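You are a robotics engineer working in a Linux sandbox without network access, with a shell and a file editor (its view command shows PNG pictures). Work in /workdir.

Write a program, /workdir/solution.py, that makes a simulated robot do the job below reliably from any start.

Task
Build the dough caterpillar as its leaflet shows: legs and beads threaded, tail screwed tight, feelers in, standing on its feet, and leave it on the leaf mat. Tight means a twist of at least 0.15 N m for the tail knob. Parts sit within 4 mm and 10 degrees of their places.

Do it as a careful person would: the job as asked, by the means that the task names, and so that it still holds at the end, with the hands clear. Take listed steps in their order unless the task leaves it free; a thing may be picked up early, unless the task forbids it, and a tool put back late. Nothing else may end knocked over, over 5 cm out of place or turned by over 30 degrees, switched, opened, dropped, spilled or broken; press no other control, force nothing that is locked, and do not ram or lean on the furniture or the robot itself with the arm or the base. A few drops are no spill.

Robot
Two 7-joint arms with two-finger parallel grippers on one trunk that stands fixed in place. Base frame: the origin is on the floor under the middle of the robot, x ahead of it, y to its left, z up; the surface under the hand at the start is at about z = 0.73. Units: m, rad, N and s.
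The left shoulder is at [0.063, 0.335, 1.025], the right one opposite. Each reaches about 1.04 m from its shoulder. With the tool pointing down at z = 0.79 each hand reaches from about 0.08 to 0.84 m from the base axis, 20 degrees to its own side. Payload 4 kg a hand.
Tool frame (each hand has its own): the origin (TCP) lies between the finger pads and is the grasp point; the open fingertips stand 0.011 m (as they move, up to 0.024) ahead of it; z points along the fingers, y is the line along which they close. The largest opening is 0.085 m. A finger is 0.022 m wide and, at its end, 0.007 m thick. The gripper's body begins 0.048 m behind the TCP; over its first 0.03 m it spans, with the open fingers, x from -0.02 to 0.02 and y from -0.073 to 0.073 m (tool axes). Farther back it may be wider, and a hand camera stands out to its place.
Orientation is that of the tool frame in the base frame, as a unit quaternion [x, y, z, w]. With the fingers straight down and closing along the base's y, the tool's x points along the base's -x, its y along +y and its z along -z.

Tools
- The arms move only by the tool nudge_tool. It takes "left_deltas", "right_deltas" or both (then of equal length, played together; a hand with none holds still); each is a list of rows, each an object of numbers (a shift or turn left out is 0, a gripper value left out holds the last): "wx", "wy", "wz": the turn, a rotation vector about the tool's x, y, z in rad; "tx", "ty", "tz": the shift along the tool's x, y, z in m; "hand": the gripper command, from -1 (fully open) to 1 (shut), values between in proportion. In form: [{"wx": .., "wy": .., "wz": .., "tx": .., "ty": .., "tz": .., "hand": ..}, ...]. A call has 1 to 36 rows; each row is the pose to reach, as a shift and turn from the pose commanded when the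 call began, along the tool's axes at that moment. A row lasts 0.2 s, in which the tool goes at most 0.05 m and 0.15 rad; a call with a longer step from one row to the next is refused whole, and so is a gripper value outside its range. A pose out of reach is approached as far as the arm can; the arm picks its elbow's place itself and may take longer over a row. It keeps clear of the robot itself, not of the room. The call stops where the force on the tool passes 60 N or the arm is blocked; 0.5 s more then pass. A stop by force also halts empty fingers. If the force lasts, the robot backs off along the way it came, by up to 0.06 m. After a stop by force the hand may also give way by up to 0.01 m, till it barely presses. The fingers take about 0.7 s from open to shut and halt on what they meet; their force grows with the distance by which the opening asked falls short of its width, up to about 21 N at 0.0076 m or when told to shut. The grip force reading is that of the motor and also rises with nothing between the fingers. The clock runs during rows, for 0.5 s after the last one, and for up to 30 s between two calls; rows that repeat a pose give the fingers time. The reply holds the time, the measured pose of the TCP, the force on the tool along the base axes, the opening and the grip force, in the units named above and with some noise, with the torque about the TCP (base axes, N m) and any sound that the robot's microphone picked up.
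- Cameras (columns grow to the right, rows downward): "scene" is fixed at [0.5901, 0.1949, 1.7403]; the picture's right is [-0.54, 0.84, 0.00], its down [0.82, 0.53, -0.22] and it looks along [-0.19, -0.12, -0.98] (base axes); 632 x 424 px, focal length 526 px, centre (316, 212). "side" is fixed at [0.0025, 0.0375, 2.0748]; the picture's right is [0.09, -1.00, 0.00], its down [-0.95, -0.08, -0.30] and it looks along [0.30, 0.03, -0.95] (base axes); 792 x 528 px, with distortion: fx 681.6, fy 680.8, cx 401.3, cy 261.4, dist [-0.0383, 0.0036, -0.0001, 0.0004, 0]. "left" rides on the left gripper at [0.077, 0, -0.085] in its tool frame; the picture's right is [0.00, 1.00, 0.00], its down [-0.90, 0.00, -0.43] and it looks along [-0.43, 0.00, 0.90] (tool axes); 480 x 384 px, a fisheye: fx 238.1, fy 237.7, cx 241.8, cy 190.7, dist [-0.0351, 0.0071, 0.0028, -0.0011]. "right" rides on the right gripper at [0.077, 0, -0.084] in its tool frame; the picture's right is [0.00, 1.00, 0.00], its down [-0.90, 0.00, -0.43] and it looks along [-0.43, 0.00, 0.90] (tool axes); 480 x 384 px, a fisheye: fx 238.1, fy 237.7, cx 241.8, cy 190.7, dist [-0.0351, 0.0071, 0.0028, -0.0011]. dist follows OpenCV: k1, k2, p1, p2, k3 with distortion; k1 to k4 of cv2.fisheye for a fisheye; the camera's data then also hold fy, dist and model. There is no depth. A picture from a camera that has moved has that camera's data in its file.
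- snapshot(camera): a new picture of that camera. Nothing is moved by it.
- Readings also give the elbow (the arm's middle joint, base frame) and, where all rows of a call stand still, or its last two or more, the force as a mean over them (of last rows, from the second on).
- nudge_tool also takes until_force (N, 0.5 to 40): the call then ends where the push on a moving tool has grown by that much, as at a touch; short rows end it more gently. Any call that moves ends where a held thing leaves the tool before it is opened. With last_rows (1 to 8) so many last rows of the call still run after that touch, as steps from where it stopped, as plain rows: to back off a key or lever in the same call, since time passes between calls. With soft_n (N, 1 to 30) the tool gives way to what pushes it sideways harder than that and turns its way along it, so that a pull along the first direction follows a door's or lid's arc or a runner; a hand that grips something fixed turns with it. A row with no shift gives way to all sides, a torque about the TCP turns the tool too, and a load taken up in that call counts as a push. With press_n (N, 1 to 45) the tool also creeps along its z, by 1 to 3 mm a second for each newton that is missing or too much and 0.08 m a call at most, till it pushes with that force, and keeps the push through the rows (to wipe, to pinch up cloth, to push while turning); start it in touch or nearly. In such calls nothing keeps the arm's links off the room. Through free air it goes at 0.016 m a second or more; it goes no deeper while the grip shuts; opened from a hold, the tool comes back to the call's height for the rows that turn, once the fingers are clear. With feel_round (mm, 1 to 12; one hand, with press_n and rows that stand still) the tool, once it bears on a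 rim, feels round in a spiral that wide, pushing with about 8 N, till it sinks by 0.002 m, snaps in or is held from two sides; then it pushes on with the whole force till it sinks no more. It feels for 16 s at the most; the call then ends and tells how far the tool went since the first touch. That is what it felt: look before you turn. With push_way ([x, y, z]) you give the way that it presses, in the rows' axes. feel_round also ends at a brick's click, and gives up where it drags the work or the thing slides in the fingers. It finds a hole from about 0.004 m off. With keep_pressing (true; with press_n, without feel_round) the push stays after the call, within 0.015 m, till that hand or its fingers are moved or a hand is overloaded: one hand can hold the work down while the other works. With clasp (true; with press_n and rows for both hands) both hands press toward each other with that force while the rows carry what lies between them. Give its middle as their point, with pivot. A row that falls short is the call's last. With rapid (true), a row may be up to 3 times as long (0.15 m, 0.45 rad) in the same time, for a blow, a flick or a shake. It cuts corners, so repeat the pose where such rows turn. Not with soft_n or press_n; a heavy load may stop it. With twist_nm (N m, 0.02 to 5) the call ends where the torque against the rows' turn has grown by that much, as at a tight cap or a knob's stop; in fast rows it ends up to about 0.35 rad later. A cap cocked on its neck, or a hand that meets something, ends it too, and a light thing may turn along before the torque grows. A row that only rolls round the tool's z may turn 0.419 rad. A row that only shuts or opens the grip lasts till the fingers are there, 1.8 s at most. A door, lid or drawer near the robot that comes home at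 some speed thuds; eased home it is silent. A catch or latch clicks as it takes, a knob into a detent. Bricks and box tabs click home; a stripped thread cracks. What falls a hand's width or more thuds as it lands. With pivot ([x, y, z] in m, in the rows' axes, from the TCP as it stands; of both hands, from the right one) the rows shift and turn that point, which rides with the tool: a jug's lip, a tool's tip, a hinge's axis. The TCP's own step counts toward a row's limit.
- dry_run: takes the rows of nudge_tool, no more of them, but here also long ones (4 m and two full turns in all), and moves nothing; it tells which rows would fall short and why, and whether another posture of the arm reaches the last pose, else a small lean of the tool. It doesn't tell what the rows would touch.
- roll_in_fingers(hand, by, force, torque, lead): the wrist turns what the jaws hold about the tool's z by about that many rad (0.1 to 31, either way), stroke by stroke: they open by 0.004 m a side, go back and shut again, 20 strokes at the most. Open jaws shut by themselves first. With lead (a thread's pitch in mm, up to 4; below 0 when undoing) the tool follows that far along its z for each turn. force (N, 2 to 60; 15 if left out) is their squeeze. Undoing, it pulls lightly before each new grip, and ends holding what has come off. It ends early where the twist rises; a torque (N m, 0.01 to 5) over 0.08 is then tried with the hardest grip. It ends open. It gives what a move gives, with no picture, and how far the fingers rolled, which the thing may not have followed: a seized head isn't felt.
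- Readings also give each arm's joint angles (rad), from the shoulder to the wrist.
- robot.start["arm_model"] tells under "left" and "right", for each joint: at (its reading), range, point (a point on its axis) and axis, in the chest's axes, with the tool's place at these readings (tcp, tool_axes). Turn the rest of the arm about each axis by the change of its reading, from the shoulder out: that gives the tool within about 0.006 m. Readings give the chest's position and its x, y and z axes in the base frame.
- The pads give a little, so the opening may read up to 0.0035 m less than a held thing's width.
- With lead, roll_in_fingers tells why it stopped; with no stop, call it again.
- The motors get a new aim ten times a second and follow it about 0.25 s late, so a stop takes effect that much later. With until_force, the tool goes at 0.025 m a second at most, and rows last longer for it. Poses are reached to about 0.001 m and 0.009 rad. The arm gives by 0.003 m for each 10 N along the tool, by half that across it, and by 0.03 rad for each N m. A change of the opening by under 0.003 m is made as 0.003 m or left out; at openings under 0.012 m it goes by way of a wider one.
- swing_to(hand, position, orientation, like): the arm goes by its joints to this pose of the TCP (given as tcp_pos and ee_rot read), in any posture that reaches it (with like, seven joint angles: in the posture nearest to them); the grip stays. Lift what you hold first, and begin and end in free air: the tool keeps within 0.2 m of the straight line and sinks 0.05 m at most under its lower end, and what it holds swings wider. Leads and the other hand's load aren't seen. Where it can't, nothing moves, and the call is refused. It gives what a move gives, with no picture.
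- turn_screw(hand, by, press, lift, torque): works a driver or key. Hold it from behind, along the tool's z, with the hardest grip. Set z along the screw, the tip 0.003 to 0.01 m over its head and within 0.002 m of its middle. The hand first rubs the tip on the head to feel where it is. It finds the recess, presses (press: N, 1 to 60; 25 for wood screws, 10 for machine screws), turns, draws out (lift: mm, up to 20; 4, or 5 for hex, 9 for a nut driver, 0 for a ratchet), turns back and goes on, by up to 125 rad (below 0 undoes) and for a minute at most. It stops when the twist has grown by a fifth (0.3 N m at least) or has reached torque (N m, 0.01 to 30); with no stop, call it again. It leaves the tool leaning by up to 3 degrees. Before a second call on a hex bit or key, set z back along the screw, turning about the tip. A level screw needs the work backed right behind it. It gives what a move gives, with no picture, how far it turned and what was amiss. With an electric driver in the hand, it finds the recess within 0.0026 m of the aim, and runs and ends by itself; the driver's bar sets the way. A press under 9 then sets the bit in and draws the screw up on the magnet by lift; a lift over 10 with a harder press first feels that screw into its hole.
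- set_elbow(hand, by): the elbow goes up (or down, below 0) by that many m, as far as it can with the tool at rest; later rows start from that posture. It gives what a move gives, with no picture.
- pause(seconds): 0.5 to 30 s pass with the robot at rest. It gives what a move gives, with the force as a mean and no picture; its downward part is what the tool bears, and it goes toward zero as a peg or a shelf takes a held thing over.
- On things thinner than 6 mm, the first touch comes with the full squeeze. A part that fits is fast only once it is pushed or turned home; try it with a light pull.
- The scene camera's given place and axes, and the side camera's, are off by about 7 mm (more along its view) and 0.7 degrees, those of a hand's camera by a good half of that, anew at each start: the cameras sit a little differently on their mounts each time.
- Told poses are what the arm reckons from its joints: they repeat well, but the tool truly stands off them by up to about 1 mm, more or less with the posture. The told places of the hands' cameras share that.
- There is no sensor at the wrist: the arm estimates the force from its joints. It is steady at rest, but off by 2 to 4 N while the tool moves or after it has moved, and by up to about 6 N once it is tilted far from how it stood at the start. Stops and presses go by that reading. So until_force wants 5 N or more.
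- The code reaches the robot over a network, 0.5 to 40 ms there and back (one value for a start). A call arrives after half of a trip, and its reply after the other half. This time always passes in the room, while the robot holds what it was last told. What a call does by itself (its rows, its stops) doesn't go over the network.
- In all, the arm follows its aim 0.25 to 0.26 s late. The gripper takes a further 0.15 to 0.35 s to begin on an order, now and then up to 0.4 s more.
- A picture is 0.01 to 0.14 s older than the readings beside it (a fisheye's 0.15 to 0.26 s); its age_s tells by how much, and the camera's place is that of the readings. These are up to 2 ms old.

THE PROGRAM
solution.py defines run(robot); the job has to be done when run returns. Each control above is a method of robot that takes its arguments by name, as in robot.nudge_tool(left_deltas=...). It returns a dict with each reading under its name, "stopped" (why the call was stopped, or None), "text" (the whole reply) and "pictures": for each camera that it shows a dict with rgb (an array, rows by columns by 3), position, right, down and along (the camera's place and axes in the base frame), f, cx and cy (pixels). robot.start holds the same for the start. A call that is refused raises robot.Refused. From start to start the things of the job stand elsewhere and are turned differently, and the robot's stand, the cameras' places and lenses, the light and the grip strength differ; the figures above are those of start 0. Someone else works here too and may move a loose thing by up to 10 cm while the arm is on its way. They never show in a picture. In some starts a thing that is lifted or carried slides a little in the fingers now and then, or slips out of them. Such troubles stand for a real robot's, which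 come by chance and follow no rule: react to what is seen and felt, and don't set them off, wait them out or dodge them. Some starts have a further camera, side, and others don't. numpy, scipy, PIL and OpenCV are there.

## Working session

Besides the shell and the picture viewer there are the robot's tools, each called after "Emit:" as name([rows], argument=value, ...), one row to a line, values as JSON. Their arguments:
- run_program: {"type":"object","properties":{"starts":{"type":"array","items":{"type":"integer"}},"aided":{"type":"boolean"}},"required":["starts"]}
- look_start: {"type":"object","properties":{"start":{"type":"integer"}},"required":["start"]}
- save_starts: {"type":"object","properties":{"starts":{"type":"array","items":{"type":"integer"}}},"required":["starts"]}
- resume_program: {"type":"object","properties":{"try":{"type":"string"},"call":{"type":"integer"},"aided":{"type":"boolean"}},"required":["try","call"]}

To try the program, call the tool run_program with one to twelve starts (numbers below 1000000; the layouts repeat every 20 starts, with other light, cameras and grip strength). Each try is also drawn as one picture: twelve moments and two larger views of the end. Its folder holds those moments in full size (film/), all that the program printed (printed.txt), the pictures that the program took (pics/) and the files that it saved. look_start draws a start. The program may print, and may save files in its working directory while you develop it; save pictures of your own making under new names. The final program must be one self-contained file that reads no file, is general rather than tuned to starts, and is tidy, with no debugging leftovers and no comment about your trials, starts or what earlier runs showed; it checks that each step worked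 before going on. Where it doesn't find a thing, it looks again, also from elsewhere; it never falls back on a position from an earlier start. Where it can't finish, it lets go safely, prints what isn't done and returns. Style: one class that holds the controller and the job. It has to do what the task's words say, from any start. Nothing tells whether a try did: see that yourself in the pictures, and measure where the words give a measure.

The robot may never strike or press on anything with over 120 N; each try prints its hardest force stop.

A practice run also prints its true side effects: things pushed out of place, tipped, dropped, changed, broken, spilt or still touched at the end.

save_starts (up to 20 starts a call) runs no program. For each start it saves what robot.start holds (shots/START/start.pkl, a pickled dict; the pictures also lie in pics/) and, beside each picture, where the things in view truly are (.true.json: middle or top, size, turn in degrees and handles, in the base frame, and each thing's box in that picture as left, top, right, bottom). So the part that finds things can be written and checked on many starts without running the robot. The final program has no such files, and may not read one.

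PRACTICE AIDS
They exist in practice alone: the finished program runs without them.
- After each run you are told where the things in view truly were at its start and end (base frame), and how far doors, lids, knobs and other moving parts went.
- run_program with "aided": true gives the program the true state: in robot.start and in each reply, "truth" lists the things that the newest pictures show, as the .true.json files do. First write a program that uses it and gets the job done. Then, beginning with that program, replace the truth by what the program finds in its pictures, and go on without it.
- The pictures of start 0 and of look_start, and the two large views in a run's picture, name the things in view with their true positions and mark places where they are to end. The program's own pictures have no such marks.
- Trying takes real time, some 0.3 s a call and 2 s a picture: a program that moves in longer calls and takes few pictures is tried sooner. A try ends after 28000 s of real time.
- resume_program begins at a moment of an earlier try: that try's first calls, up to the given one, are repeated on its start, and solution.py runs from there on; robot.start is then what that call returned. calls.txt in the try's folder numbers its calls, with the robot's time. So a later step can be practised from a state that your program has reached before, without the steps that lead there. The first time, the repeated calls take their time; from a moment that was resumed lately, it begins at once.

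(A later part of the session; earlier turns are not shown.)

```bash
cd /workdir; cat src/a_geometry.py src/b_shapes.py
```

```text
"""Builds the dough caterpillar of the leaflet and leaves it standing on the leaf mat.

The head is stood on the mat with its rod up, the legs and beads are threaded from above, and
the tail knob is screwed on while the other hand holds a leg. The caterpillar is then tipped
onto its feet and gets its feelers. Everything is found with the two hand cameras, by fitting
the outlines of the parts to the edges in the pictures.
"""
from itertools import product
from types import SimpleNamespace as Record

import cv2
import numpy as np
from numpy.linalg import inv, norm
from scipy.spatial.transform import Rotation

MM = 0.001
DEG = np.pi / 180
UP = np.array([0.0, 0.0, 1.0])
HANDS = ("left", "right")
TABLE = 0.73
MAT, MAT_TOP = (0.2, 0.4), TABLE + 2 * MM
LEAFLET_WIDTH, LEAFLET_HEIGHT, LEAFLET_SLOPE, LEAFLET_MARGIN = 0.42, 0.265, 0.72, 0.015
TURNS = np.arange(0, 360, 30) * DEG


# ------------------------------------------------------------------ poses, as 4 x 4 matrices

def frame(position=(0, 0, 0), turn=(0, 0, 0)):
    """The pose with that position and rotation vector; stacks of them give stacks."""
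    position, turn = np.broadcast_arrays(np.asarray(position, float), np.asarray(turn, float))
    pose = np.zeros(turn.shape[:-1] + (4, 4))
    matrices = Rotation.from_rotvec(turn.reshape(-1, 3).copy()).as_matrix()
    pose[..., :3, :3] = matrices.reshape(turn.shape + (3,))
    pose[..., :3, 3] = position
    pose[..., 3, 3] = 1
    return pose


def origin(pose):
    return pose[..., :3, 3]


def turn_of(pose):
    turns = Rotation.from_matrix(pose[..., :3, :3].reshape(-1, 3, 3)).as_rotvec()
    return turns.reshape(pose.shape[:-2] + (3,))


def apply(pose, points):
    return points @ np.swapaxes(pose[..., :3, :3], -1, -2) + pose[..., None, :3, 3]


def moved(pose, shift):
    return frame(shift) @ pose


def placed(pose, position):
    return moved(pose, position - origin(pose))


def at_height(pose, z):
    return moved(pose, np.multiply.outer(z - pose[..., 2, 3], UP))


def upright(position, yaw=0.0):
    return frame(position, np.multiply.outer(yaw, UP))


def aim(position, heading, lean=0.0):
    """A tool pose, fingers down, that leans them toward the heading and its camera away."""
    return upright(position, heading) @ frame(turn=(0, np.pi - lean, 0))


def tipped(position, heading, tilt=np.pi / 2):
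    """The pose of a part whose z is tipped toward the heading; lying flat, its x points down."""
    return upright(position, heading) @ frame(turn=(0, tilt, 0))


def heading_of(pose):
    """The heading with which aim, upright or tipped makes a pose."""
    return np.arctan2(-pose[..., 0, 1], pose[..., 1, 1])


def level_axes(pose):
    return upright((0, 0, 0), heading_of(pose))[:3, :3]


def stands(pose):
    return abs(pose[2, 2]) > 0.9


def toward(heading):
    return np.array([np.cos(heading), np.sin(heading), 0.0])


def wrap(angle):
    return (angle + np.pi) % (2 * np.pi) - np.pi


def unit(vectors):
    return vectors / np.maximum(norm(vectors, axis=-1, keepdims=True), 1e-12)


def apart(one, other):
    """The level distance between two poses."""
    return norm((origin(one) - origin(other))[..., :2], axis=-1)


def between(start, end, swing, share):
    """The pose a share of the way along a straight move that swings so far about the vertical."""
    rest = turn_of(inv(start) @ upright((0, 0, 0), -swing) @ end)
    pose = upright((0, 0, 0), swing * share) @ start @ frame(turn=rest * share)
    return placed(pose, origin(start) + (origin(end) - origin(start)) * share)


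def difference(one, other):
    """How far two poses are apart, and by what angle."""
    step = inv(one) @ other
    return norm(origin(step)), norm(turn_of(step))


# ------------------------------------------------------------------ the parts

# A shape is a list of convex pieces. Each has a mix of red, green and blue that reads higher
# inside its outline than outside. A piece that is `facing` somewhere is a hole in a surface.
MIX = {"blue": (-1, 0, 1), "orange": (1, 0, -1), "red": (1, -1, 0), "purple": (0, -3, 2.4),
       "pale": (0, 0, 2), "cream": (1, -2, 1), "wood": (2, 0, -2), "brown": (0.1, -1.3, 0),
       "dark": (-0.4, -0.5, -0.3), "dark blue": (0, -0.5, -1), "dark orange": (-1, -0.3, 0),
       "dark red": (-1.2, 0, 0)}
# Hue in degrees, saturation and brightness, each from and to, with the table taken for white.
COLOURS = {"blue": (180, 230, 0.45, 1, 0.2, 2), "orange": (18, 55, 0.6, 1, 0.4, 2),
           "red": (-25, 15, 0.52, 1, 0.25, 2), "purple": (240, 300, 0.28, 1, 0.2, 2),
           "brown": (-25, 32, 0.1, 0.6, 0.17, 0.72), "green": (80, 160, 0.09, 1, 0.3, 2),
           "wood": (10, 50, 0.2, 0.6, 0.45, 1.1)}


def piece(points, colour=None, facing=None):
    mix = None if colour is None else np.array(MIX[colour], float)
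    return Record(points=np.asarray(points, float) * MM, mix=mix, facing=facing)


def lathe(profile, sides=36):
    angles = np.arange(sides) * 2 * np.pi / sides
    return np.array([(r * np.cos(a), r * np.sin(a), z) for r, z in profile for a in angles])


def ball(radius, half_length, centre=0.0):
    angles = np.linspace(-1, 1, 13) * np.arcsin(half_length / radius)
    return lathe(zip(radius * np.cos(angles), centre + radius * np.sin(angles)))


def box(xs, ys, zs):
    return np.array([(x, y, z) for x in xs for y in ys for z in zs], float)


def plate(corners, side=1):
    return np.array([(x, side * y, z) for x, y in corners for z in (-5, 5)], float)


def posed(shape, pose):
    return [Record(points=apply(pose, each.points), mix=each.mix,
                   facing=None if each.facing is None else pose[:3, :3] @ each.facing)
            for each in shape]


def bead(colour):
    bores = [piece(lathe([(6.9, 16 * end)]), f"dark {colour}", end * UP) for end in (1, -1)]
    return [piece(ball(22.1, 18), colour)] + bores


def feeler(length):
    return [piece(ball(7.5, 7.5), "red"),
            piece(lathe([(3, 0), (3, 2.5 - length), (2, -length)], 16), "wood")]


def rod(start, colour="wood"):
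    """The rod, from so many mm above the head's middle up to its tip."""
    shaft = [piece(box((-4.5, 4.5), (-4.5, 4.5), (start, 224)), colour)] if start < 224 else []
    return shaft + [piece(lathe([(3.6, max(start, 224)), (3.6, 243), (2.8, 244)], 16), colour)]


# Each part's z runs along the rod, toward the tail, and its x toward the feet.
HUB = [(-14, 8.5), (-8.8, 14), (4.9, 14), (14, 4)]
SHANK = [(4.9, 14), (25.3, 21.8), (34, 21.8), (34, 11.5), (14, 4), (4.9, 4)]
TOE = [(25.3, 21.8), (27.2, 29), (31.5, 29), (34, 26), (34, 21.8)]
LEG = ([piece(np.r_[plate(HUB), plate(HUB, -1)], "brown")]
       + [piece(plate(corners, side), "brown") for corners in (SHANK, TOE) for side in (1, -1)]
       + [piece(box((-4.8, 4.8), (-4.8, 4.8), [5 * end]), "dark", end * UP) for end in (1, -1)])
KNOB = [piece(lathe([(15, -17), (16, -3.5), (14, 3), (10, 8), (6.7, 13), (1.5, 16)]), "purple")]
STICK = 51.5 * MM                      # from the middle of a feeler's ball to its foot
FEELER = feeler(51.5)
HEAD_BACK, ROD_TIP = 21 * MM, 244 * MM  # along the rod, from the middle of the head
HOLES = np.array([(-24.3, 11.35, -1.2), (-24.3, -11.35, -1.2)]) * MM
HOLE_DEPTH = 17 * MM
MOUTHS = [piece([hole + (side * 0.467 * y, y, z) for y, z, _ in lathe([(3.4, 0)], 16)], "dark",
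                unit(hole)) for hole, side in zip(HOLES / MM, (1, -1))]
HEAD = [piece(ball(27, 21), "cream")] + MOUTHS
BLOCK = [piece(box((-21, 69), (-20, 20), (-56.5, -34.5)), "wood")]   # about one of its feelers
# The open gripper as its own camera sees it: pad, finger, knuckle, links and palm, in tool axes.
GRIPPER = [piece(np.multiply(corners, (1, side, 1)), "dark") for side in (1, -1) for corners in (
    [(11.4, 48.5, -1.6), (11.3, 48.6, 6.2), (9.9, 41.6, 8.1), (-10.1, 42.3, 9.3),
     (-9.5, 41.8, -27)],
    [(7.7, 55.2, -25.1), (7.5, 55.3, -1.9), (7.4, 53.4, 3.1)],
    [(11.8, 56.3, -36), (12.9, 54.5, -32.9), (12.6, 52.5, -30.1)],
    [(8.1, 67.3, -35.3), (7.3, 60.9, -32.4)],
    [(12.6, 69.6, -66.7), (12.4, 73.1, -41.3), (12.4, 72.5, -38.7), (12.6, 70.2, -36.5),
     (13.1, 65.7, -35.9), (11.4, 62.3, -37.6)],
    [(-10.6, 61, -41.5), (-11, 58.2, -65.4)],
    [(17.9, 29.3, -67.7), (17.5, 40, -55.4), (17.5, 31.3, -47.7), (18.1, 20.7, -60)],
    [(8.8, 23.6, -56.4), (9, 20.1, -53.1), (8.9, 16.2, -51.2)],
    [(11.1, 16.3, -49.7), (11, 7.8, -49.7), (10.8, 3.8, -50.7)])]


SPINS, FLIP = upright((0, 0, 0), TURNS), frame(turn=(np.pi, 0, 0))


def kind_of_part(shape, colour, symmetries, ways, sway=(1, 6), soft=False, **measures):
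    """A kind of part; its symmetries are the turns after which it is the same.

    It is put in place in one of so many ways round, and may be seen to sway in the fingers by
    so many degrees about its x and y. Its measures, in mm: its radius and height; the height of
    its middle with its z upright and level; the least and greatest width of its patch of colour;
    the opening with which the fingers come, what they shut to, and the least that they read with
    it gripped.
    """
    return Record(shape=shape, colour=colour, symmetries=symmetries, round=len(symmetries) > 2,
                  ways=SPINS[::len(SPINS) // ways], sway=sway, soft=soft,
                  **{name: np.multiply(value, MM) for name, value in measures.items()})


# A bead is soft and a firm grip narrows its bore, so it is held lightly and square to the rod.
PARTS = {
    "leg": kind_of_part(LEG, "brown", np.array([np.eye(4), FLIP]), 1, radius=32, height=10,
                        standing=5, lying=34, patch=(20, 65), opening=48, squeeze=0, gripped=25),
    "knob": kind_of_part(KNOB, "purple", SPINS, 12, radius=17, height=33,
                         standing=17, lying=16, patch=(24, 50), opening=55, squeeze=0, gripped=28),
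    "feeler": kind_of_part(FEELER, "red", SPINS, 12, (4, 6), radius=9, height=64, standing=56.5,
                           lying=7.5, patch=(7, 23), opening=35, squeeze=9, gripped=11),
    **{colour: kind_of_part(bead(colour), colour, np.r_[SPINS, SPINS @ FLIP], 4, (1, 0.3), True,
                            radius=23, height=40, standing=18, lying=22, patch=(32, 68),
                            opening=64, squeeze=41, gripped=36)
       for colour in ("blue", "orange", "red")}}
ORDER = ("leg", "blue", "orange", "leg", "red", "blue", "leg", "orange", "knob")
LENGTHS = np.array([2 * PARTS[kind].standing for kind in ORDER])
TOPS = HEAD_BACK + np.r_[0, np.cumsum(LENGTHS)]    # where so many parts end, from the head's middle
PLACES = frame(np.outer(TOPS[:-1] + LENGTHS / 2, UP))
WAIST, LEGS_ON = PLACES[3], 7          # the middle leg, and the count of parts with the last one
STANDING, LYING = MAT_TOP + HEAD_BACK, MAT_TOP + 34 * MM   # the height of the head's middle


def body_shape(count):
    """The head and its rod with so many parts on it."""
    return HEAD + rod(21) + [each for kind, place in zip(ORDER[:count], PLACES)
                             for each in posed(PARTS[kind].shape, place) if each.facing is None]
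```

```bash
cd /workdir; cat src/c_seeing.py src/d_finding.py
```

```text
# ------------------------------------------------------------------ pictures

def make_view(picture, tool, opening, mount=None):
    """A hand camera's picture, white-balanced on its bright parts, with the camera's pose.

    mount is the camera's pose in the tool's frame, and the told one where it is left out.
    """
    rgb = picture["rgb"].astype(np.float32)
    brightness = rgb.sum(axis=2)
    low, high = np.percentile(brightness, (60, 90))
    white = np.median(rgb[(brightness >= low) & (brightness <= high)], axis=0)
    axes = np.column_stack([picture[axis] for axis in ("right", "down", "along")])
    told = frame(picture["position"], Rotation.from_matrix(axes).as_rotvec())
    return Record(rgb=cv2.GaussianBlur(rgb / np.maximum(white, 1), (0, 0), 0.6), tool=tool,
                  pose=told if mount is None else tool @ mount, dist=np.array(picture["dist"]),
                  focal=np.array([picture["f"], picture["fy"]]),
                  centre=np.array([picture["cx"], picture["cy"]]),
                  blanks=posed(fingers(opening), tool))


def fingers(opening):
    """Blank pieces for what the hand hides in its own picture."""
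    half = opening / 2 / MM
    tip = 24 - 13 * (half / 42.5) ** 3
    blocks = [box((-11, 11), (half, half + 8), (tip - 38, tip)),
              box((-8, 8), (half, half + 14), (tip - 45, tip - 6)),
              np.r_[box((-14, 19), (half + 1, half + 30), [tip - 42]),
                    box((-19, 19), (0, 62), [-80]), box([-19], (0, 40), [-48])]]
    return [piece(block * (1, side, 1)) for block in blocks for side in (1, -1)]


def hiding(view, shape):
    """The view with whatever a posed shape covers left out."""
    blanks = [piece(each.points / MM) for each in shape if each.facing is None]
    return Record(**{**vars(view), "blanks": view.blanks + blanks})


def from_tool(view):
    """The view in the frame of the tool that took it."""
    back = inv(view.tool)
    return Record(**{**vars(view), "pose": back @ view.pose, "blanks": posed(view.blanks, back)})


def stretch(view, angle):
    return np.polyval(np.r_[view.dist[::-1], 1], angle ** 2)


def project(view, points):
    local = (points - origin(view.pose)) @ view.pose[:3, :3]
    angle = np.arctan2(norm(local[..., :2], axis=-1), local[..., 2])[..., None]
    return unit(local[..., :2]) * angle * stretch(view, angle) * view.focal + view.centre


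def sight(view, pixels):
    """The directions, in the base frame, in which those pixels look."""
    offset = (pixels - view.centre) / view.focal
    angle = radius = norm(offset, axis=-1, keepdims=True)
    for _ in range(6):
        angle = radius / stretch(view, angle)
    return np.concatenate([unit(offset) * np.sin(angle), np.cos(angle)], -1) @ view.pose[:3, :3].T


def in_picture(view, pixels, margin=6):
    size = np.array(view.rgb.shape[1::-1])
    return (((pixels > margin) & (pixels < size - margin)).all(axis=-1)
            & (norm(pixels - view.centre, axis=-1) < 0.53 * size[0] - margin))


def sample(view, pixels):
    pixels = pixels.astype(np.float32)
    return cv2.remap(view.rgb, pixels[..., 0], pixels[..., 1], cv2.INTER_LINEAR)


def coloured(rgb, colour):
    hue, saturation, value = np.moveaxis(cv2.cvtColor(rgb, cv2.COLOR_RGB2HSV), -1, 0)
    first, last, pale, full, dark, bright = COLOURS[colour]
    return (((hue - first) % 360 < last - first) & (saturation > pale) & (saturation <= full)
            & (value > dark) & (value < bright))


def patches(view, colour, z):
    """The patches of a colour, each as the points where its pixels meet the level z."""
    mask = cv2.morphologyEx(coloured(view.rgb, colour).astype(np.uint8), cv2.MORPH_OPEN,
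                            np.ones((3, 3), np.uint8))
    for blank in view.blanks:
        cv2.fillConvexPoly(mask, cv2.convexHull(project(view, blank.points).astype(np.int32)), 0)
    count, labels = cv2.connectedComponents(mask)
    eye, found = origin(view.pose), []
    for label in range(1, count):
        pixels = np.argwhere(labels == label)[:, ::-1]
        rays = sight(view, pixels)
        if len(pixels) >= 9 and rays[:, 2].max() < -0.15:
            ranges = (z - eye[2]) / rays[:, 2]
            points = eye + rays * ranges[:, None]
            width = 2 * np.sqrt((ranges ** 2).sum() / view.focal.prod() / np.pi)
            found.append(Record(points=points, middle=points.mean(axis=0), width=width))
    return found


def outline(view, shape, spacing=2.5):
    """Points along the outline of a posed shape: in space, in the picture, normal and mix."""
    eye = origin(view.pose)
    shape = [each for each in shape if each.facing is None
             or each.facing @ unit(eye - each.points.mean(axis=0)) > 0.35]
    middles = [each.points.mean(axis=0) for each in shape if each.mix is not None]
    if not middles:
        return np.split(np.zeros((0, 10)), (3, 5, 7), axis=1)
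    ahead = unit(unit(middles - eye).sum(axis=0))
    across = unit(np.cross(ahead, view.pose[:3, 1]))
    axes = np.column_stack([across, np.cross(ahead, across), ahead])
    hulls, rims = [], []
    for each in shape:
        local = (each.points - eye) @ axes
        flat = local[:, :2] / np.maximum(local[:, 2:], 0.1 * norm(local, axis=1, keepdims=True))
        order = cv2.convexHull(flat.astype(np.float32), returnPoints=False)[:, 0]
        order = np.r_[order, order[0]]
        outward = unit(np.diff(flat[order], axis=0)[:, ::-1] * (1, -1))
        if each.facing is None:
            hulls.append((each, outward, (outward * flat[order[1:]]).sum(axis=1)))
        if each.mix is not None:
            rims.append((each, each.points[order], outward))
    found = []
    for each, corners, outward in rims:
        angles = norm(np.diff(unit(corners - eye), axis=0), axis=1)
        lengths = np.r_[0, np.cumsum(angles)] * view.focal[0]
        marks = np.arange(spacing / 2, lengths[-1], spacing)
        side = np.searchsorted(lengths, marks) - 1
        share = (marks - lengths[side]) / np.diff(lengths)[side]
        ranges = norm(corners - eye, axis=1)
        share = share * ranges[side] / (share * ranges[side] + (1 - share) * ranges[side + 1])
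        points = corners[side] + (corners[side + 1] - corners[side]) * share[:, None]
        local = (points - eye) @ axes
        beyond = local[:, :2] / local[:, 2:] + outward[side] * 1.5 / view.focal[0]
        pixels = project(view, points)
        keep = in_picture(view, pixels)
        for other, normals, limits in hulls:
            if other is not each and (each.facing is None or other.mix is None):
                keep &= (beyond @ normals.T > limits).any(axis=1)
        along = unit(project(view, points + unit(np.diff(corners, axis=0))[side] * 1e-5) - pixels)
        found.append(np.c_[points, pixels, along[:, ::-1] * (1, -1),
                           np.tile(each.mix, (len(points), 1))][keep])
    return np.split(np.concatenate(found), (3, 5, 7), axis=1)


def edges(view, pixels, normals, mixes, reach):
    """How far along each normal the picture's edge lies, and how much that finding counts."""
    steps = np.arange(-reach - 1.5, reach + 1.6, 0.5)
    colours = sample(view, pixels[:, None] + normals[:, None] * steps[:, None])
    profile = (colours * mixes[:, None]).sum(axis=2)
    fall, steps = profile[:, :-4] - profile[:, 4:], steps[2:-2]
    left, middle, right = fall[:, :-2], fall[:, 1:-1], fall[:, 2:]
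    peaks = np.where((middle >= left) & (middle >= right), middle, 0)
    best = np.argmax(peaks / (1 + (steps[1:-1] / reach) ** 2), axis=1)
    left, middle, right, peak = (row[np.arange(len(best)), best]
                                 for row in (left, middle, right, peaks))
    offsets = steps[1:-1][best] + 0.25 * (right - left) / np.maximum(2 * middle - left - right, 1e-6)
    return np.where(peak > 0, offsets, 0), np.clip((peak - 0.04) / 0.08, 0, 1)


def fit(views, shape, guess, slack, reaches=(8, 5, 3, 2, 2), axes=np.eye(3), give=MM):
    """The pose near a guess at which a shape's outline lies on the edges in the pictures.

    slack is the uncertainty of the guess along and about the axes, in mm and degrees; the
    shape may also swell a little. Returns the pose and the share of the outline that the
    pictures bear out.
    """
    scale = np.r_[np.multiply(slack, np.repeat((MM, DEG), 3)), 0.4]
    change, pose, score = np.zeros(7), guess, 0.0
    for reach in reaches:
        slopes, gaps, weights = [], [], []
        for view in views:
            points, pixels, normals, mixes = outline(view, posed(shape, pose) + view.blanks)
            if len(points):
                offsets, counts = edges(view, pixels, normals, mixes, reach)
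                pull = ((project(view, points + axes.T[:, None] * 1e-5) - pixels) * normals).sum(2)
                twist = np.cross((points - origin(pose)) @ axes, pull.T)
                swell = 1 + give * view.focal[0] / norm(points - origin(view.pose), axis=1)
                slopes.append(np.c_[pull.T / 1e-5, twist / 1e-5, swell] * scale)
                gaps.append(offsets - change[6] * scale[6] * swell)
                weights.append(counts)
        if sum(map(len, gaps)) < 7:
            return guess, 0.0
        slopes, gaps, weights = (np.concatenate(rows) for rows in (slopes, gaps, weights))
        step = np.zeros(7)
        for tolerance in (reach, reach / 2, reach / 4, reach / 4):
            trust = weights / (1 + ((gaps - slopes @ step) / tolerance) ** 2) ** 2
            step = np.linalg.solve(slopes.T * trust @ slopes + np.eye(7),
                                   slopes.T * trust @ gaps - change)
        change += step
        score = np.mean(weights * np.exp(-(gaps - slopes @ step) ** 2))
        shift, turn = (change * scale)[:6].reshape(2, 3) @ axes.T
        pose = placed(frame(turn=turn) @ guess, origin(guess) + shift)
    return pose, score


def evidence(view, shape, pose, score):
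    """How much a fit counts for: a long outline that is borne out tells more than a short one."""
    return len(outline(view, posed(shape, pose) + view.blanks)[0]) * score ** 2


def cover(view, shape, colour, inset=2):
    """The share of a posed shape's outline that has the colour so many pixels inside it."""
    solid = [each for each in shape if each.facing is None]
    _, pixels, normals, _ = outline(view, solid + view.blanks)
    if len(pixels) < 6:
        return 0.0
    return coloured(sample(view, (pixels - inset * normals)[None]), colour).mean()


# ------------------------------------------------------------------ finding things

def obstacle(xs, ys, zs, radius=0.0, slope=0.0):
    """A box, given by ranges or single values, that is widened by the radius and may lean back."""
    return Record(low=np.array([np.min(each) for each in (xs, ys, zs)]),
                  high=np.array([np.max(each) for each in (xs, ys, zs)]),
                  radius=radius, slope=slope)


def clearest(fits):
    return max(fits, key=lambda found: found[1], default=(None, 0.0))


def find_mount(view):
    """The camera's pose in the tool's frame, from the open gripper's outline, and the score."""
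    view = from_tool(view)
    view.blanks = []
    seen, score = clearest(
        fit([view], posed(GRIPPER, inv(view.pose)), view.pose @ frame((0, 0, depth * MM)),
            (3, 3, 6, 0.4, 0.4, 0.4), (16, 12, 8, 5, 3, 2, 2, 2), view.pose[:3, :3], 0)
        for depth in (-8, -4, 0, 4, 8))
    return view.pose @ inv(seen) @ view.pose, score


def find_mat(views):
    """The middle of the mat, with y along its length and x away from the robot."""
    greens = [patch.points[:, :2] for view in views for patch in patches(view, "green", MAT_TOP)
              if patch.width > 0.1]
    if not greens:
        return []
    hull = cv2.convexHull(np.concatenate(greens).astype(np.float32))
    shape = Record(**cv2.moments(hull))
    mat = upright((shape.m10 / shape.m00, shape.m01 / shape.m00, MAT_TOP),
                  np.arctan2(-2 * shape.mu11, shape.mu02 - shape.mu20) / 2)
    # In a glaring picture only the leaf shows, which is a little smaller than the mat.
    sides = np.ptp(hull[:, 0] @ mat[:2, :2], axis=0)
    return [mat] if np.allclose(sides, np.subtract(MAT, 0.015), atol=0.045) else []


def on_mat(mat, points, margin=0.0):
    return (abs(apply(inv(mat), points)[..., :2]) < np.divide(MAT, 2) - margin).all()


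def find_leaflet(views, mat):
    """The leaflet as an obstacle: its print is the busiest stretch of the slope behind the mat."""
    foot, step = mat[0, 3] + MAT[0] / 2 + 0.025, 2 * MM
    ys, heights = np.meshgrid(np.arange(-0.4, 0.45, step), np.arange(0.02, 0.2, step))
    grid = np.stack([foot + LEAFLET_SLOPE * heights, ys, TABLE + heights], axis=-1)
    busy = sum((abs(np.gradient(sample(view, project(view, grid)).sum(axis=2), axis=0)) > 0.08)
               .sum(axis=0) for view in views)
    middle = ys[0, np.argmax(np.convolve(busy, np.ones(int((LEAFLET_WIDTH - 0.02) / step)), "same"))]
    return obstacle((foot - LEAFLET_MARGIN, 2), middle + np.array([-0.5, 0.5]) * (LEAFLET_WIDTH + 0.02),
                    (0, TABLE + LEAFLET_HEIGHT), slope=LEAFLET_SLOPE)


def is_print(leaflet, eye, point):
    """Whether a line of sight meets the leaflet before it gets to that point."""
    near, far = (x - leaflet.slope * (z - TABLE) - leaflet.low[0] - LEAFLET_MARGIN
                 for x, _, z in (eye, point))
    y = eye[1] + (point - eye)[1] * near / (near - far)
    return far > 0 and leaflet.low[1] < y < leaflet.high[1]


def find_column(views, count):
    """Where the colours of the standing rod, with so many parts on it, line up best."""
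    bands = [(PARTS[kind].colour, place[2, 3]) for kind, place in zip(ORDER[:count], PLACES)]
    bands += [("wood", height) for height in np.arange(TOPS[count] + 10 * MM, ROD_TIP, 20 * MM)]
    grid = np.stack(np.meshgrid(np.arange(0.25, 0.8, 3 * MM), np.arange(-0.4, 0.45, 3 * MM),
                                STANDING), axis=-1)[:, :, 0]
    votes = sum(coloured(sample(view, project(view, grid + height * UP)), colour).astype(float)
                for colour, height in bands for view in views)
    return grid.reshape(-1, 3)[np.argmax(cv2.blur(votes, (3, 3)))]


def body_guesses(views, count):
    """Poses that the head may have with so many parts on its rod, standing or lying."""
    yield from upright(find_column(views, count), TURNS if count else TURNS[:1])
    for view in views if count == len(ORDER) else ():
        for tail in sized_patches(view, PARTS["knob"], LYING):
            for middle in sized_patches(view, PARTS["red"], LYING):
                along = unit(tail.middle - middle.middle)
                yield tipped(tail.middle - PLACES[-1, 2, 3] * along, np.arctan2(along[1], along[0]))


def find_body(views, count, last):
    """The head's pose, with so many parts on its rod: where it last was, or else anywhere."""
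    shape, slack = body_shape(count), (6, 6, 0.5, 0.1, 0.1, 6 if count else 0.1)
    expected = [] if last is None else last @ SPINS if count and stands(last) else [last]
    for guesses in (expected, body_guesses(views, count)):
        pose, score = clearest(fit(views, shape, guess, slack) for guess in guesses)
        if score > 0.5:
            return [pose]
    return []


def is_there(views, part, pose):
    """Whether the views show that part at that pose."""
    pose, score = fit(views, part.shape, pose, (1, 1, 2, 1, 1, 2), (3, 2))
    shape = posed(part.shape, pose)
    return score > 0.4 and np.mean([cover(view, shape, part.colour) for view in views]) > 0.4


def has_feeler(views, place):
    """Whether the views show a feeler in that place, in which it may lean a little."""
    pose, score = fit(views, feeler(34), place, (4, 4, 2, 8, 8, 0.1))
    off, top = origin(inv(place) @ pose), posed(FEELER[:1], pose)
    return (score > 0.4 and norm(off[:2]) < 10 * MM and abs(off[2]) < 5 * MM
            and np.mean([cover(view, top, "red") for view in views]) > 0.4)


def sized_patches(view, part, z):
    return [patch for patch in patches(view, part.colour, z)
            if part.patch[0] < patch.width < part.patch[1]]


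def part_guesses(view, kind, mat, leaflet):
    """For each patch that may be such a part: the shapes and poses that it may have."""
    part = PARTS[kind]
    for high, low in zip(patches(view, part.colour, TABLE + part.standing),
                         patches(view, part.colour, TABLE + part.lying)):
        steep = unit(origin(view.pose) - high.middle)[2] > 0.5
        if (not (steep and part.patch[0] < low.width and high.width < part.patch[1])
                or is_print(leaflet, origin(view.pose), high.middle)):
            continue
        high, low = (patch.middle + (MAT_TOP - TABLE) * on_mat(mat, low.middle[None]) * UP
                     for patch in (high, low))
        if kind == "leg":
            yield ([(LEG, upright(high - 10 * MM * toward(turn), turn)) for turn in TURNS]
                   + [(LEG, tipped(low, turn)) for turn in TURNS[:6]])
        elif kind == "feeler":
            yield ([(FEELER + BLOCK, upright(high, turn)) for turn in TURNS]
                   + [(FEELER, tipped(low, turn * DEG, 85 * DEG)) for turn in range(0, 360, 15)])
        else:
            yield ([(part.shape, upright(high))]
                   + [(part.shape, tipped(low, turn, tilt * DEG))
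                      for turn in TURNS for tilt in (90, 55)[:1 + part.soft]])


def fit_loose(views, part, shape, guess, mm, degrees, reaches=(8, 5, 3, 2)):
    """Fits a part that rests on the table. A bead may rest on its round side at any tilt."""
    turn = 0.1 if part.round and stands(guess) and shape is part.shape else degrees
    slack = (mm, mm, 0.4, 0.1, turn if part.soft else 0.1, turn)
    return fit(views, shape, guess, slack, reaches, level_axes(guess))


def find_parts(views, kind, mat, leaflet, expected=None):
    """The poses of the loose parts of a kind that the views show; one may be expected somewhere."""
    part, found = PARTS[kind], []
    for view in views:
        for options in part_guesses(view, kind, mat, leaflet):
            fits = [fit_loose([view], part, shape, guess, 8, 15) for shape, guess in options]
            # A lying part has fewer marks to match, so it has to fit by far the better.
            pose, score = clearest((pose, score * (1 if stands(pose) else 0.87))
                                   for pose, score in fits)
            if score > (0.5 if expected is not None and apart(pose, expected) < 15 * MM else 0.65):
                found.append((pose, score / norm(origin(pose) - origin(view.pose))))
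    poses = []
    for pose, _ in sorted(found, key=lambda each: -each[1]):
        if all(apart(pose, other) > part.radius for other in poses):
            poses.append(pose)
    return poses


def find_obstacles(views):
    """Cylinders round all that may be a loose part."""
    found = []
    for view, part in product(views, PARTS.values()):
        for patch in sized_patches(view, part, TABLE + part.standing):
            if all(norm(patch.middle[:2] - other.low[:2]) > 10 * MM for other in found):
                found.append(obstacle(*patch.middle[:2], (0, TABLE + part.height), part.radius))
    return found
```

```bash
cd /workdir; cat src/e_arms.py; sed -n 1,260p src/f_control.py
```

```text
# ------------------------------------------------------------------ the arms

JOINT_MARGINS = np.array([0.4, 0.3, 0.4, 0.25, 0.4, 0.25, 0.45])


def arm_model(start, hand):
    model, chest = start["arm_model"][hand], np.array(start["chest position"])
    turn = Rotation.from_matrix(np.transpose(model["tool_axes"])).as_rotvec()
    return Record(at=np.array(model["at"]), limits=np.transpose(model["range"]),
                  points=chest + model["point"], axes=unit(np.array(model["axis"])),
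                  tool=frame(chest + model["tcp"], turn))


def forward(arm, joints):
    """For rows of joint angles: the tool's pose, and each axis as a point and a direction."""
    links = frame(arm.points, (joints - arm.at)[..., None] * arm.axes) @ frame(-arm.points)
    for joint in range(1, 7):
        links[:, joint] = links[:, joint - 1] @ links[:, joint]
    return (links[:, -1] @ arm.tool, apply(links, arm.points[:, None])[:, :, 0],
            (links[..., :3, :3] @ arm.axes[..., None])[..., 0])


def follow(arm, joints, goals, steps=20):
    """Foresees straight moves from rows of joint angles to as many goals.

    Each move swings about the vertical by the way round that suits the arm better. Its strain
    is 0 for an arm at ease and 1 at a joint's limit.
    """
    count = len(joints)
    joints, goals = np.r_[joints, joints], np.r_[goals, goals]
    start = forward(arm, joints)[0]
    swing = wrap(heading_of(goals) - heading_of(start))
    swing[count:] -= np.copysign(2 * np.pi, swing[count:])
    strain, tools, bones = np.zeros(2 * count), [], []
    for share in np.minimum(np.arange(1, steps + 3) / steps, 1):
        tool, points, axes = forward(arm, joints)
        wanted = between(start, goals, swing, share)
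        error = np.c_[origin(wanted) - origin(tool), turn_of(wanted @ inv(tool))]
        slopes = np.concatenate([np.cross(axes, origin(tool)[:, None] - points), axes], axis=2)
        damped = slopes.swapaxes(1, 2) @ slopes + 1e-4 * np.eye(6)
        joints = joints + (slopes @ np.linalg.solve(damped, error[..., None]))[..., 0]
        room = np.minimum(joints - arm.limits[0], arm.limits[1] - joints)
        straight_elbow, straight_wrist = 1.5 - joints[:, 3] / 0.4, 0.6 - abs(joints[:, 5]) / 0.6
        strain = np.max([strain, (1 - room / JOINT_MARGINS).max(axis=1), straight_elbow,
                         straight_wrist], axis=0)
        tools.append(wanted)
        bones.append(points[:, 3:6])
    strain += norm(error[:, :3], axis=1) / 0.01
    effort = strain + 0.05 * abs(swing)
    rows = np.arange(count) + count * (effort[count:] + 0.2 < effort[:count])
    return Record(joints=joints[rows], swing=swing[rows], strain=strain[rows],
                  tools=np.stack(tools, axis=1)[rows], bones=np.stack(bones, axis=1)[rows])


def hand_balls(opening):
    """Balls that fill the hand from its fingertips to the wrist: x, y, z and radius."""
    half = opening / 2 / MM
    sides = [(x, half + 4, z, 6) for x in (-6, 6) for z in (17, 3)] + [
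        (0, half + 8, -12, 12), (0, half + 14, -35, 18), (0, 50, -60, 24), (78, 8, -102, 27)]
    middle = [(0, 0, -72, 24), (-36, 0, -100, 26), (45, 0, -110, 25), (0, 0, -120, 42),
              (0, 0, -170, 45), (0, 0, -220, 48), (0, 0, -265, 50)]
    return np.r_[sides, np.multiply(sides, (1, -1, 1, 1)), middle] * MM


def foresee(arm, joints, route, opening, obstacles, taken=None):
    """The joint angles after rows of routes, and a cost for their strain and their nearness.

    taken are the poses of the things that the routes are to pick up, which are no obstacles.
    """
    balls = hand_balls(opening)
    radii = np.r_[balls[:, 3], 0.095, 0.055, 0.055]   # with the elbow and the wrist's joints
    strain, cost, gaps = 0, 0, np.full((len(obstacles), len(joints)), np.inf)
    for goals in route:
        move = follow(arm, joints, goals)
        joints, strain = move.joints, np.maximum(strain, move.strain)
        cost += 0.06 * abs(move.swing) + norm(origin(goals) - origin(move.tools[:, 0]), axis=1)
        move.bones[:, :, 0, :2] -= 0.1 * move.tools[..., :2, 2]   # the elbow leans with the hand
        centres = np.concatenate([apply(move.tools, balls[:, :3]), move.bones], axis=2)
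        for gap, each in zip(gaps, obstacles):
            sheared = centres - (centres[..., 2:] - TABLE) * (each.slope, 0, 0)
            outside = np.maximum(each.low - sheared, sheared - each.high)
            beside, beyond = norm(np.maximum(outside[..., :2], 0), axis=-1), outside[..., 2]
            beside += np.minimum(outside[..., :2].max(axis=-1), 0) - each.radius
            distance = (np.hypot(np.maximum(beside, 0), np.maximum(beyond, 0))
                        + np.minimum(np.maximum(beside, beyond), 0))
            np.minimum(gap, (distance - radii).min(axis=(1, 2)), out=gap)
    for gap, each in zip(gaps, obstacles):
        counts = (taken is None or each.high[2] > TABLE + 0.07
                  or norm(origin(taken)[:, :2] - each.low[:2], axis=1) > each.radius)
        cost += counts * 3 * np.maximum(1 - gap / 0.015, 0) ** 2
    return joints, cost + 4 * strain ** 2


# ------------------------------------------------------------------ the controller and the job

WIDE = 0.085                           # the fingers' greatest opening
CLEAR = 1.06                           # a height of the tool at which it passes over the rod
FAR = 0.6                              # how far ahead the arms reach at that height
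SIDE = 0.49                            # how far to the side the arms may reach
HOVER, LIFT = 0.12, 0.075              # over a grasp: for a look, and for carrying
LEAN = 40 * DEG                        # at this lean the rod passes between the hand's parts
ROD_ROOM = 45 * MM                     # how much of the rod fits under the palm of an upright hand
EASY, AWKWARD, RECKLESS = 3, 7, 15     # costs of a plan
# Where each hand rests and watches the table, and from where else it may look: x, y, heading.
LOOKOUTS = {"left": [(0.47, 0.32, -90), (0.55, 0.25, -180), (0.42, 0.22, 0)],
            "right": [(0.47, -0.17, 90), (0.55, -0.25, 180), (0.42, -0.10, 0)]}
REST_POSTURE = (0.4, 0.25, 0.5, 1.4, -0.1, 1.5, -1.5)
# Shifts in mm and turns in degrees with which a hole is felt for.
PROBES = [(0, 0, 0), (0, 0, 0), (1.5, 0, 0), (-1.5, 0, 0), (0, 1.5, 3), (0, -1.5, -3),
          (3, 0, -3), (-3, 0, 3)]
# From the middle of the mat: where the head stands, and where a part may be put in between.
WORK_SPOT = (-0.045, 0.06)
SPARE_SPOTS = [(0.055, -0.14), (-0.05, -0.14), (-0.18, 0.04), (-0.16, -0.16)]
PITCH = 1.25 * MM                      # of the tail's thread
THREAD, FREE_RUN = 41.0, 34.0          # how far the knob turns in all, and surely freely
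STROKE = 3.3                           # how far the wrist turns it at one go
TWIST = 0.21                           # N m, to which it is tightened
ATTEMPTS = 70                          # steps and setbacks after which the job is given up


def other(hand):
    return HANDS[1 - HANDS.index(hand)]


def overhead(pose):
    """The tool with its fingers down, high over a pose or as near to that as it reaches."""
    return aim(np.minimum(origin(at_height(pose, CLEAR)), (FAR, SIDE, CLEAR)), heading_of(pose))


def grip_on(point, reach, lean=0.0):
    """A tool pose that has the point so many mm ahead of the TCP."""
    return aim(point, 0, lean) @ frame((0, 0, -reach * MM))


def workable(tool):
    """Whether the tool comes from above and closes level."""
    return tool[2, 2] < -0.55 and abs(tool[2, 1]) < 0.25


def errand_to(ends, depth, kind, grips, tolls=(0,)):
    """To take a kind of part by one of the grips, bring it to one of the ends and lower it so far.

    Each end has a toll: the cost of what remains to be done from there.
    """
    ways = PARTS[kind].ways
    return Record(kind=kind, grips=grips, depth=depth, tolls=np.repeat(tolls, len(ways)),
                  ends=np.concatenate([end @ ways for end in ends]))


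def errand_aside(places, kind, grips, tolls):
    """To put a part by in one of the places; one that lies may also be taken straight from above."""
    reach = max(12, 25 - PARTS[kind].lying / MM)
    across = [grip_on((0, 0, 0), reach, lean * DEG) for lean in (90, -90)]
    return errand_to([moved(place, LIFT * UP) for place in places], LIFT, kind, grips + across, tolls)


# Tool poses in a part's frame. Legs and beads have leaning grips and straight ones.
LEG_GRIPS = ([aim((-12 * MM, 0, 20.3 * MM), 0, LEAN)],
             [aim((-7.5 * MM, 0, 19.5 * MM), heading) for heading in (0, np.pi)])
BEAD_GRIPS = [grip_on((0, 0, 0), 12, LEAN)], [grip_on((0, 0, 0), 12)]
KNOB_GRIP = grip_on((0, 0, 0), 13)
RIGHTING_GRIPS = [grip_on((0, 0, -4 * MM), 17.5, lean * DEG) for lean in (45, -45)]
FEELER_GRIPS = [grip_on((0, 0, 0), 13.5), aim((0, 0, 0), 0, 45 * DEG) @ frame((0.0064, 0, -0.0193))]
# The same in the head's frame, where the standing work is held from the side.
HEAD_GRIP = grip_on((0, 0, 2 * MM), 8, 50 * DEG)
TOE_GRIP = WAIST @ upright((0, 0, 0), np.pi) @ grip_on((-29.3 * MM, 0, 0), 6, 45 * DEG)
STAND_OFF = frame((0, 0, -0.11))               # from such a grip to a look at the work
FACING = {"left": 15 * DEG, "right": 0.0}      # the heading with which a hand faces the head

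# Where the work is held: its width there and the openings to which the fingers shut in turn, in
# mm, and the force that is enough. The head and the beads don't bear a hard grip.
HOLDS = {"head": (51, (45, 41.5), 11), "knob": (32, (0,), 0), "leg": (28, (0,), 0),
         "toes": (56, (46,), 0), "waist": (33, (37.2, 34, 30.8, 27.6), 4)}


class Builder:
    """Controls both arms and builds the caterpillar."""

    def __init__(self, robot):
        self.robot, self.readings = robot, robot.start
        self.arms = {hand: arm_model(robot.start, hand) for hand in HANDS}
        self.aims = {hand: self.tool(hand) for hand in HANDS}   # the poses last commanded
        self.resting = set()
        self.mounts = {}               # each hand's camera in the frame of its tool
        self.views = []                # of the last survey
        self.tried = []                # the grasps begun since a part was last delivered
        self.weak = 0                  # how many of them gave too light a hold
        self.mistaken = []             # where a close look has shown no part
        self.mat = self.leaflet = None
        self.body = None               # the head's pose
        self.squared = False           # whether the work has been seen to stand right
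        self.count = 0                 # the parts on the rod
        self.turned = 0.0              # how far the knob is screwed on
        self.tight = False
        self.feelers = []              # the holes that have theirs

    # -------------------------------------------------------------- moving

    def tool(self, hand):
        turn = Rotation.from_quat(self.readings[f"{hand}_ee_rot"]).as_rotvec()
        return frame(self.readings[f"{hand}_tcp_pos"], turn)

    def joints(self, hand):
        return np.array([self.readings[f"{hand}_joint angles"]])

    def opening(self, hand):
        return self.readings[f"{hand}_gripper_width"]

    def call(self, name, **arguments):
        try:
            self.readings = getattr(self.robot, name)(**arguments)
        except self.robot.Refused as refusal:
            raise RuntimeError(f"{name} was refused: {refusal}") from refusal

    def play(self, hand, steps, exact=True, **options):
        """Runs rows of shifts and turns; returns "done", "touch" if one was felt for, or "alarm".

        The robot at times takes a light hold for a lost one. That is only an alarm so long as the
        fingers stay apart; the next look at the load tells.
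        """
        rows = [dict(zip(("tx", "ty", "tz", "wx", "wy", "wz"), map(float, step))) for step in steps]
        opening = self.opening(hand)
        self.resting.discard(hand)
        self.call("nudge_tool", **{f"{hand}_deltas": rows}, **options)
        wanted, tool = self.aims[hand] @ frame(steps[-1][:3], steps[-1][3:]), self.tool(hand)
        stopped = self.readings["stopped"]
        if not stopped and norm(origin(wanted) - origin(tool)) < 8 * MM:
            self.aims[hand] = between(wanted, tool, 0, 0 if options else 0.3)
            return "done"
        self.aims[hand] = tool
        if stopped and "as much as was asked" in stopped:
            return "touch"
        if stopped and "left the tool" in stopped and self.opening(hand) > max(opening - 3 * MM, 0.035):
            return "alarm"
        if stopped or exact:
            raise RuntimeError(stopped or f"the {hand} hand fell short")
        return "done"

    def move(self, hand, *goals, speed=0.2, spin=0.7, **options):
        """Takes the tool through the goals in straight lines; tells whether it felt a touch."""
        pose, joints, path = self.aims[hand], self.joints(hand), []
        for goal in goals:
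            foreseen = follow(self.arms[hand], joints, goal[None])
            swing = foreseen.swing[0]
            length, angle = difference(pose @ frame(turn=swing * pose[2, :3]), goal)
            rows = int(max(length / speed, (abs(swing) + angle) / spin) / 0.2) + 1
            path += [between(pose, goal, swing, (row + 1) / rows) for row in range(rows)]
            pose, joints = goal, foreseen.joints
        for _ in range(20):
            ahead = inv(self.aims[hand]) @ np.array(path[:36])
            steps = np.c_[origin(ahead), turn_of(ahead)]
            count = np.argmax(np.r_[norm(steps[:, 3:], axis=1) > 2.8, True])
            outcome = self.play(hand, steps[:count], **options)
            if outcome == "alarm":
                count = np.argmin([np.dot(difference(self.aims[hand], pose), (1, 0.3))
                                   for pose in path[:count]])
            path = path[count:]
            if outcome == "touch" or not path:
                return outcome == "touch"
        raise RuntimeError(f"the {hand} hand keeps being stopped")

    def travel(self, hand, goal):
        self.move(hand, overhead(self.aims[hand]), overhead(goal), goal)

    def ease_in(self, hand, goal):
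        """The last stretch to a grasp, on which nothing should be met."""
        if self.move(hand, goal, until_force=10):
            raise RuntimeError(f"the {hand} hand met something on its way to a grasp")

    def grip(self, hand, opening):
        self.call("nudge_tool", **{f"{hand}_deltas": [{"hand": 1 - 2 * opening / WIDE}]})

    def go_to_lookout(self, hand, number=0):
        x, y, heading = LOOKOUTS[hand][number]
        goal = aim((x, y, CLEAR + 0.05), heading * DEG)
        self.move(hand, overhead(self.aims[hand]), goal, exact=False)
        self.grip(hand, WIDE)
        if number == 0:
            if (abs(self.joints(hand) - REST_POSTURE).max() > 0.7
                    or difference(self.aims[hand], goal)[0] > 0.01):
                quaternion = Rotation.from_matrix(goal[:3, :3]).as_quat()
                self.call("swing_to", hand=hand, position=origin(goal).tolist(),
                          orientation=quaternion.tolist(), like=list(REST_POSTURE))
                self.aims[hand] = goal
            self.resting.add(hand)

    def rest(self):
        """Lets go and takes the hands back, up and away, the higher one first."""
        for hand in sorted(set(HANDS) - self.resting, key=lambda hand: -self.tool(hand)[2, 3]):
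            self.grip(hand, min(self.opening(hand) + 0.018, WIDE))
            pose = self.aims[hand]
            back = pose @ frame((0, 0, -np.clip(CLEAR - pose[2, 3], 0, 0.05)))
            self.move(hand, back, placed(back, origin(overhead(back))), speed=0.12, exact=False)
            self.go_to_lookout(hand)

    # -------------------------------------------------------------- looking

    def look(self, hand):
        self.call("pause", seconds=0.5)
        picture = self.robot.snapshot(camera=hand)["pictures"][hand]
        return make_view(picture, self.tool(hand), self.opening(hand), self.mounts.get(hand))

    def calibrate(self, hand):
        """Finds how the hand's camera truly sits."""
        for number in range(len(LOOKOUTS[hand])):
            if number:
                self.go_to_lookout(hand, number)
            mount, score = find_mount(self.look(hand))
            if score > 0.35:
                self.mounts[hand] = mount
                return
        raise RuntimeError(f"the {hand} camera doesn't show its gripper clearly")

    def search(self, name, finder):
        """What a finder makes of the survey, with more views from elsewhere if need be."""
        found = finder(self.views)
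        for number, hand in product((1, 2), HANDS):
            if not found:
                self.go_to_lookout(hand, number)
                self.views.append(self.look(hand))
                self.go_to_lookout(hand)
                found = finder(self.views)
        if not found:
            raise RuntimeError(f"no {name} is to be seen")
        return found

    def survey(self):
        """Looks the table over and notes how far the work has got."""
        self.rest()
        for hand in HANDS:
            if hand not in self.mounts:
                self.calibrate(hand)
                self.rest()
        self.views = [self.look(hand) for hand in HANDS]
        if self.mat is None:
            self.mat = self.search("mat", find_mat)[0]
            self.leaflet = find_leaflet(self.views[:2], self.mat)
        body = self.search("head", lambda views: find_body(views, self.count, self.body))[0]
        distance, angle = (np.inf, np.inf) if self.body is None else difference(body, self.body)
        if distance > 10 * MM or angle > 10 * DEG:
            self.body, self.squared = body, False
        elif distance > 3 * MM:
            self.body = placed(self.body, origin(body))
        if self.tight:
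            self.body = body
            self.feelers = [hole for hole in range(2) if not stands(body)
                            and has_feeler(self.views[:2], self.feeler_place(hole))]
        else:
            self.count = min(self.count, len(ORDER) - 1)   # a loose knob may have come off again
            part, place = PARTS[ORDER[self.count]], body @ PLACES[self.count]
            lifts = np.arange(0, ROD_TIP - TOPS[self.count], 6 * MM)
```

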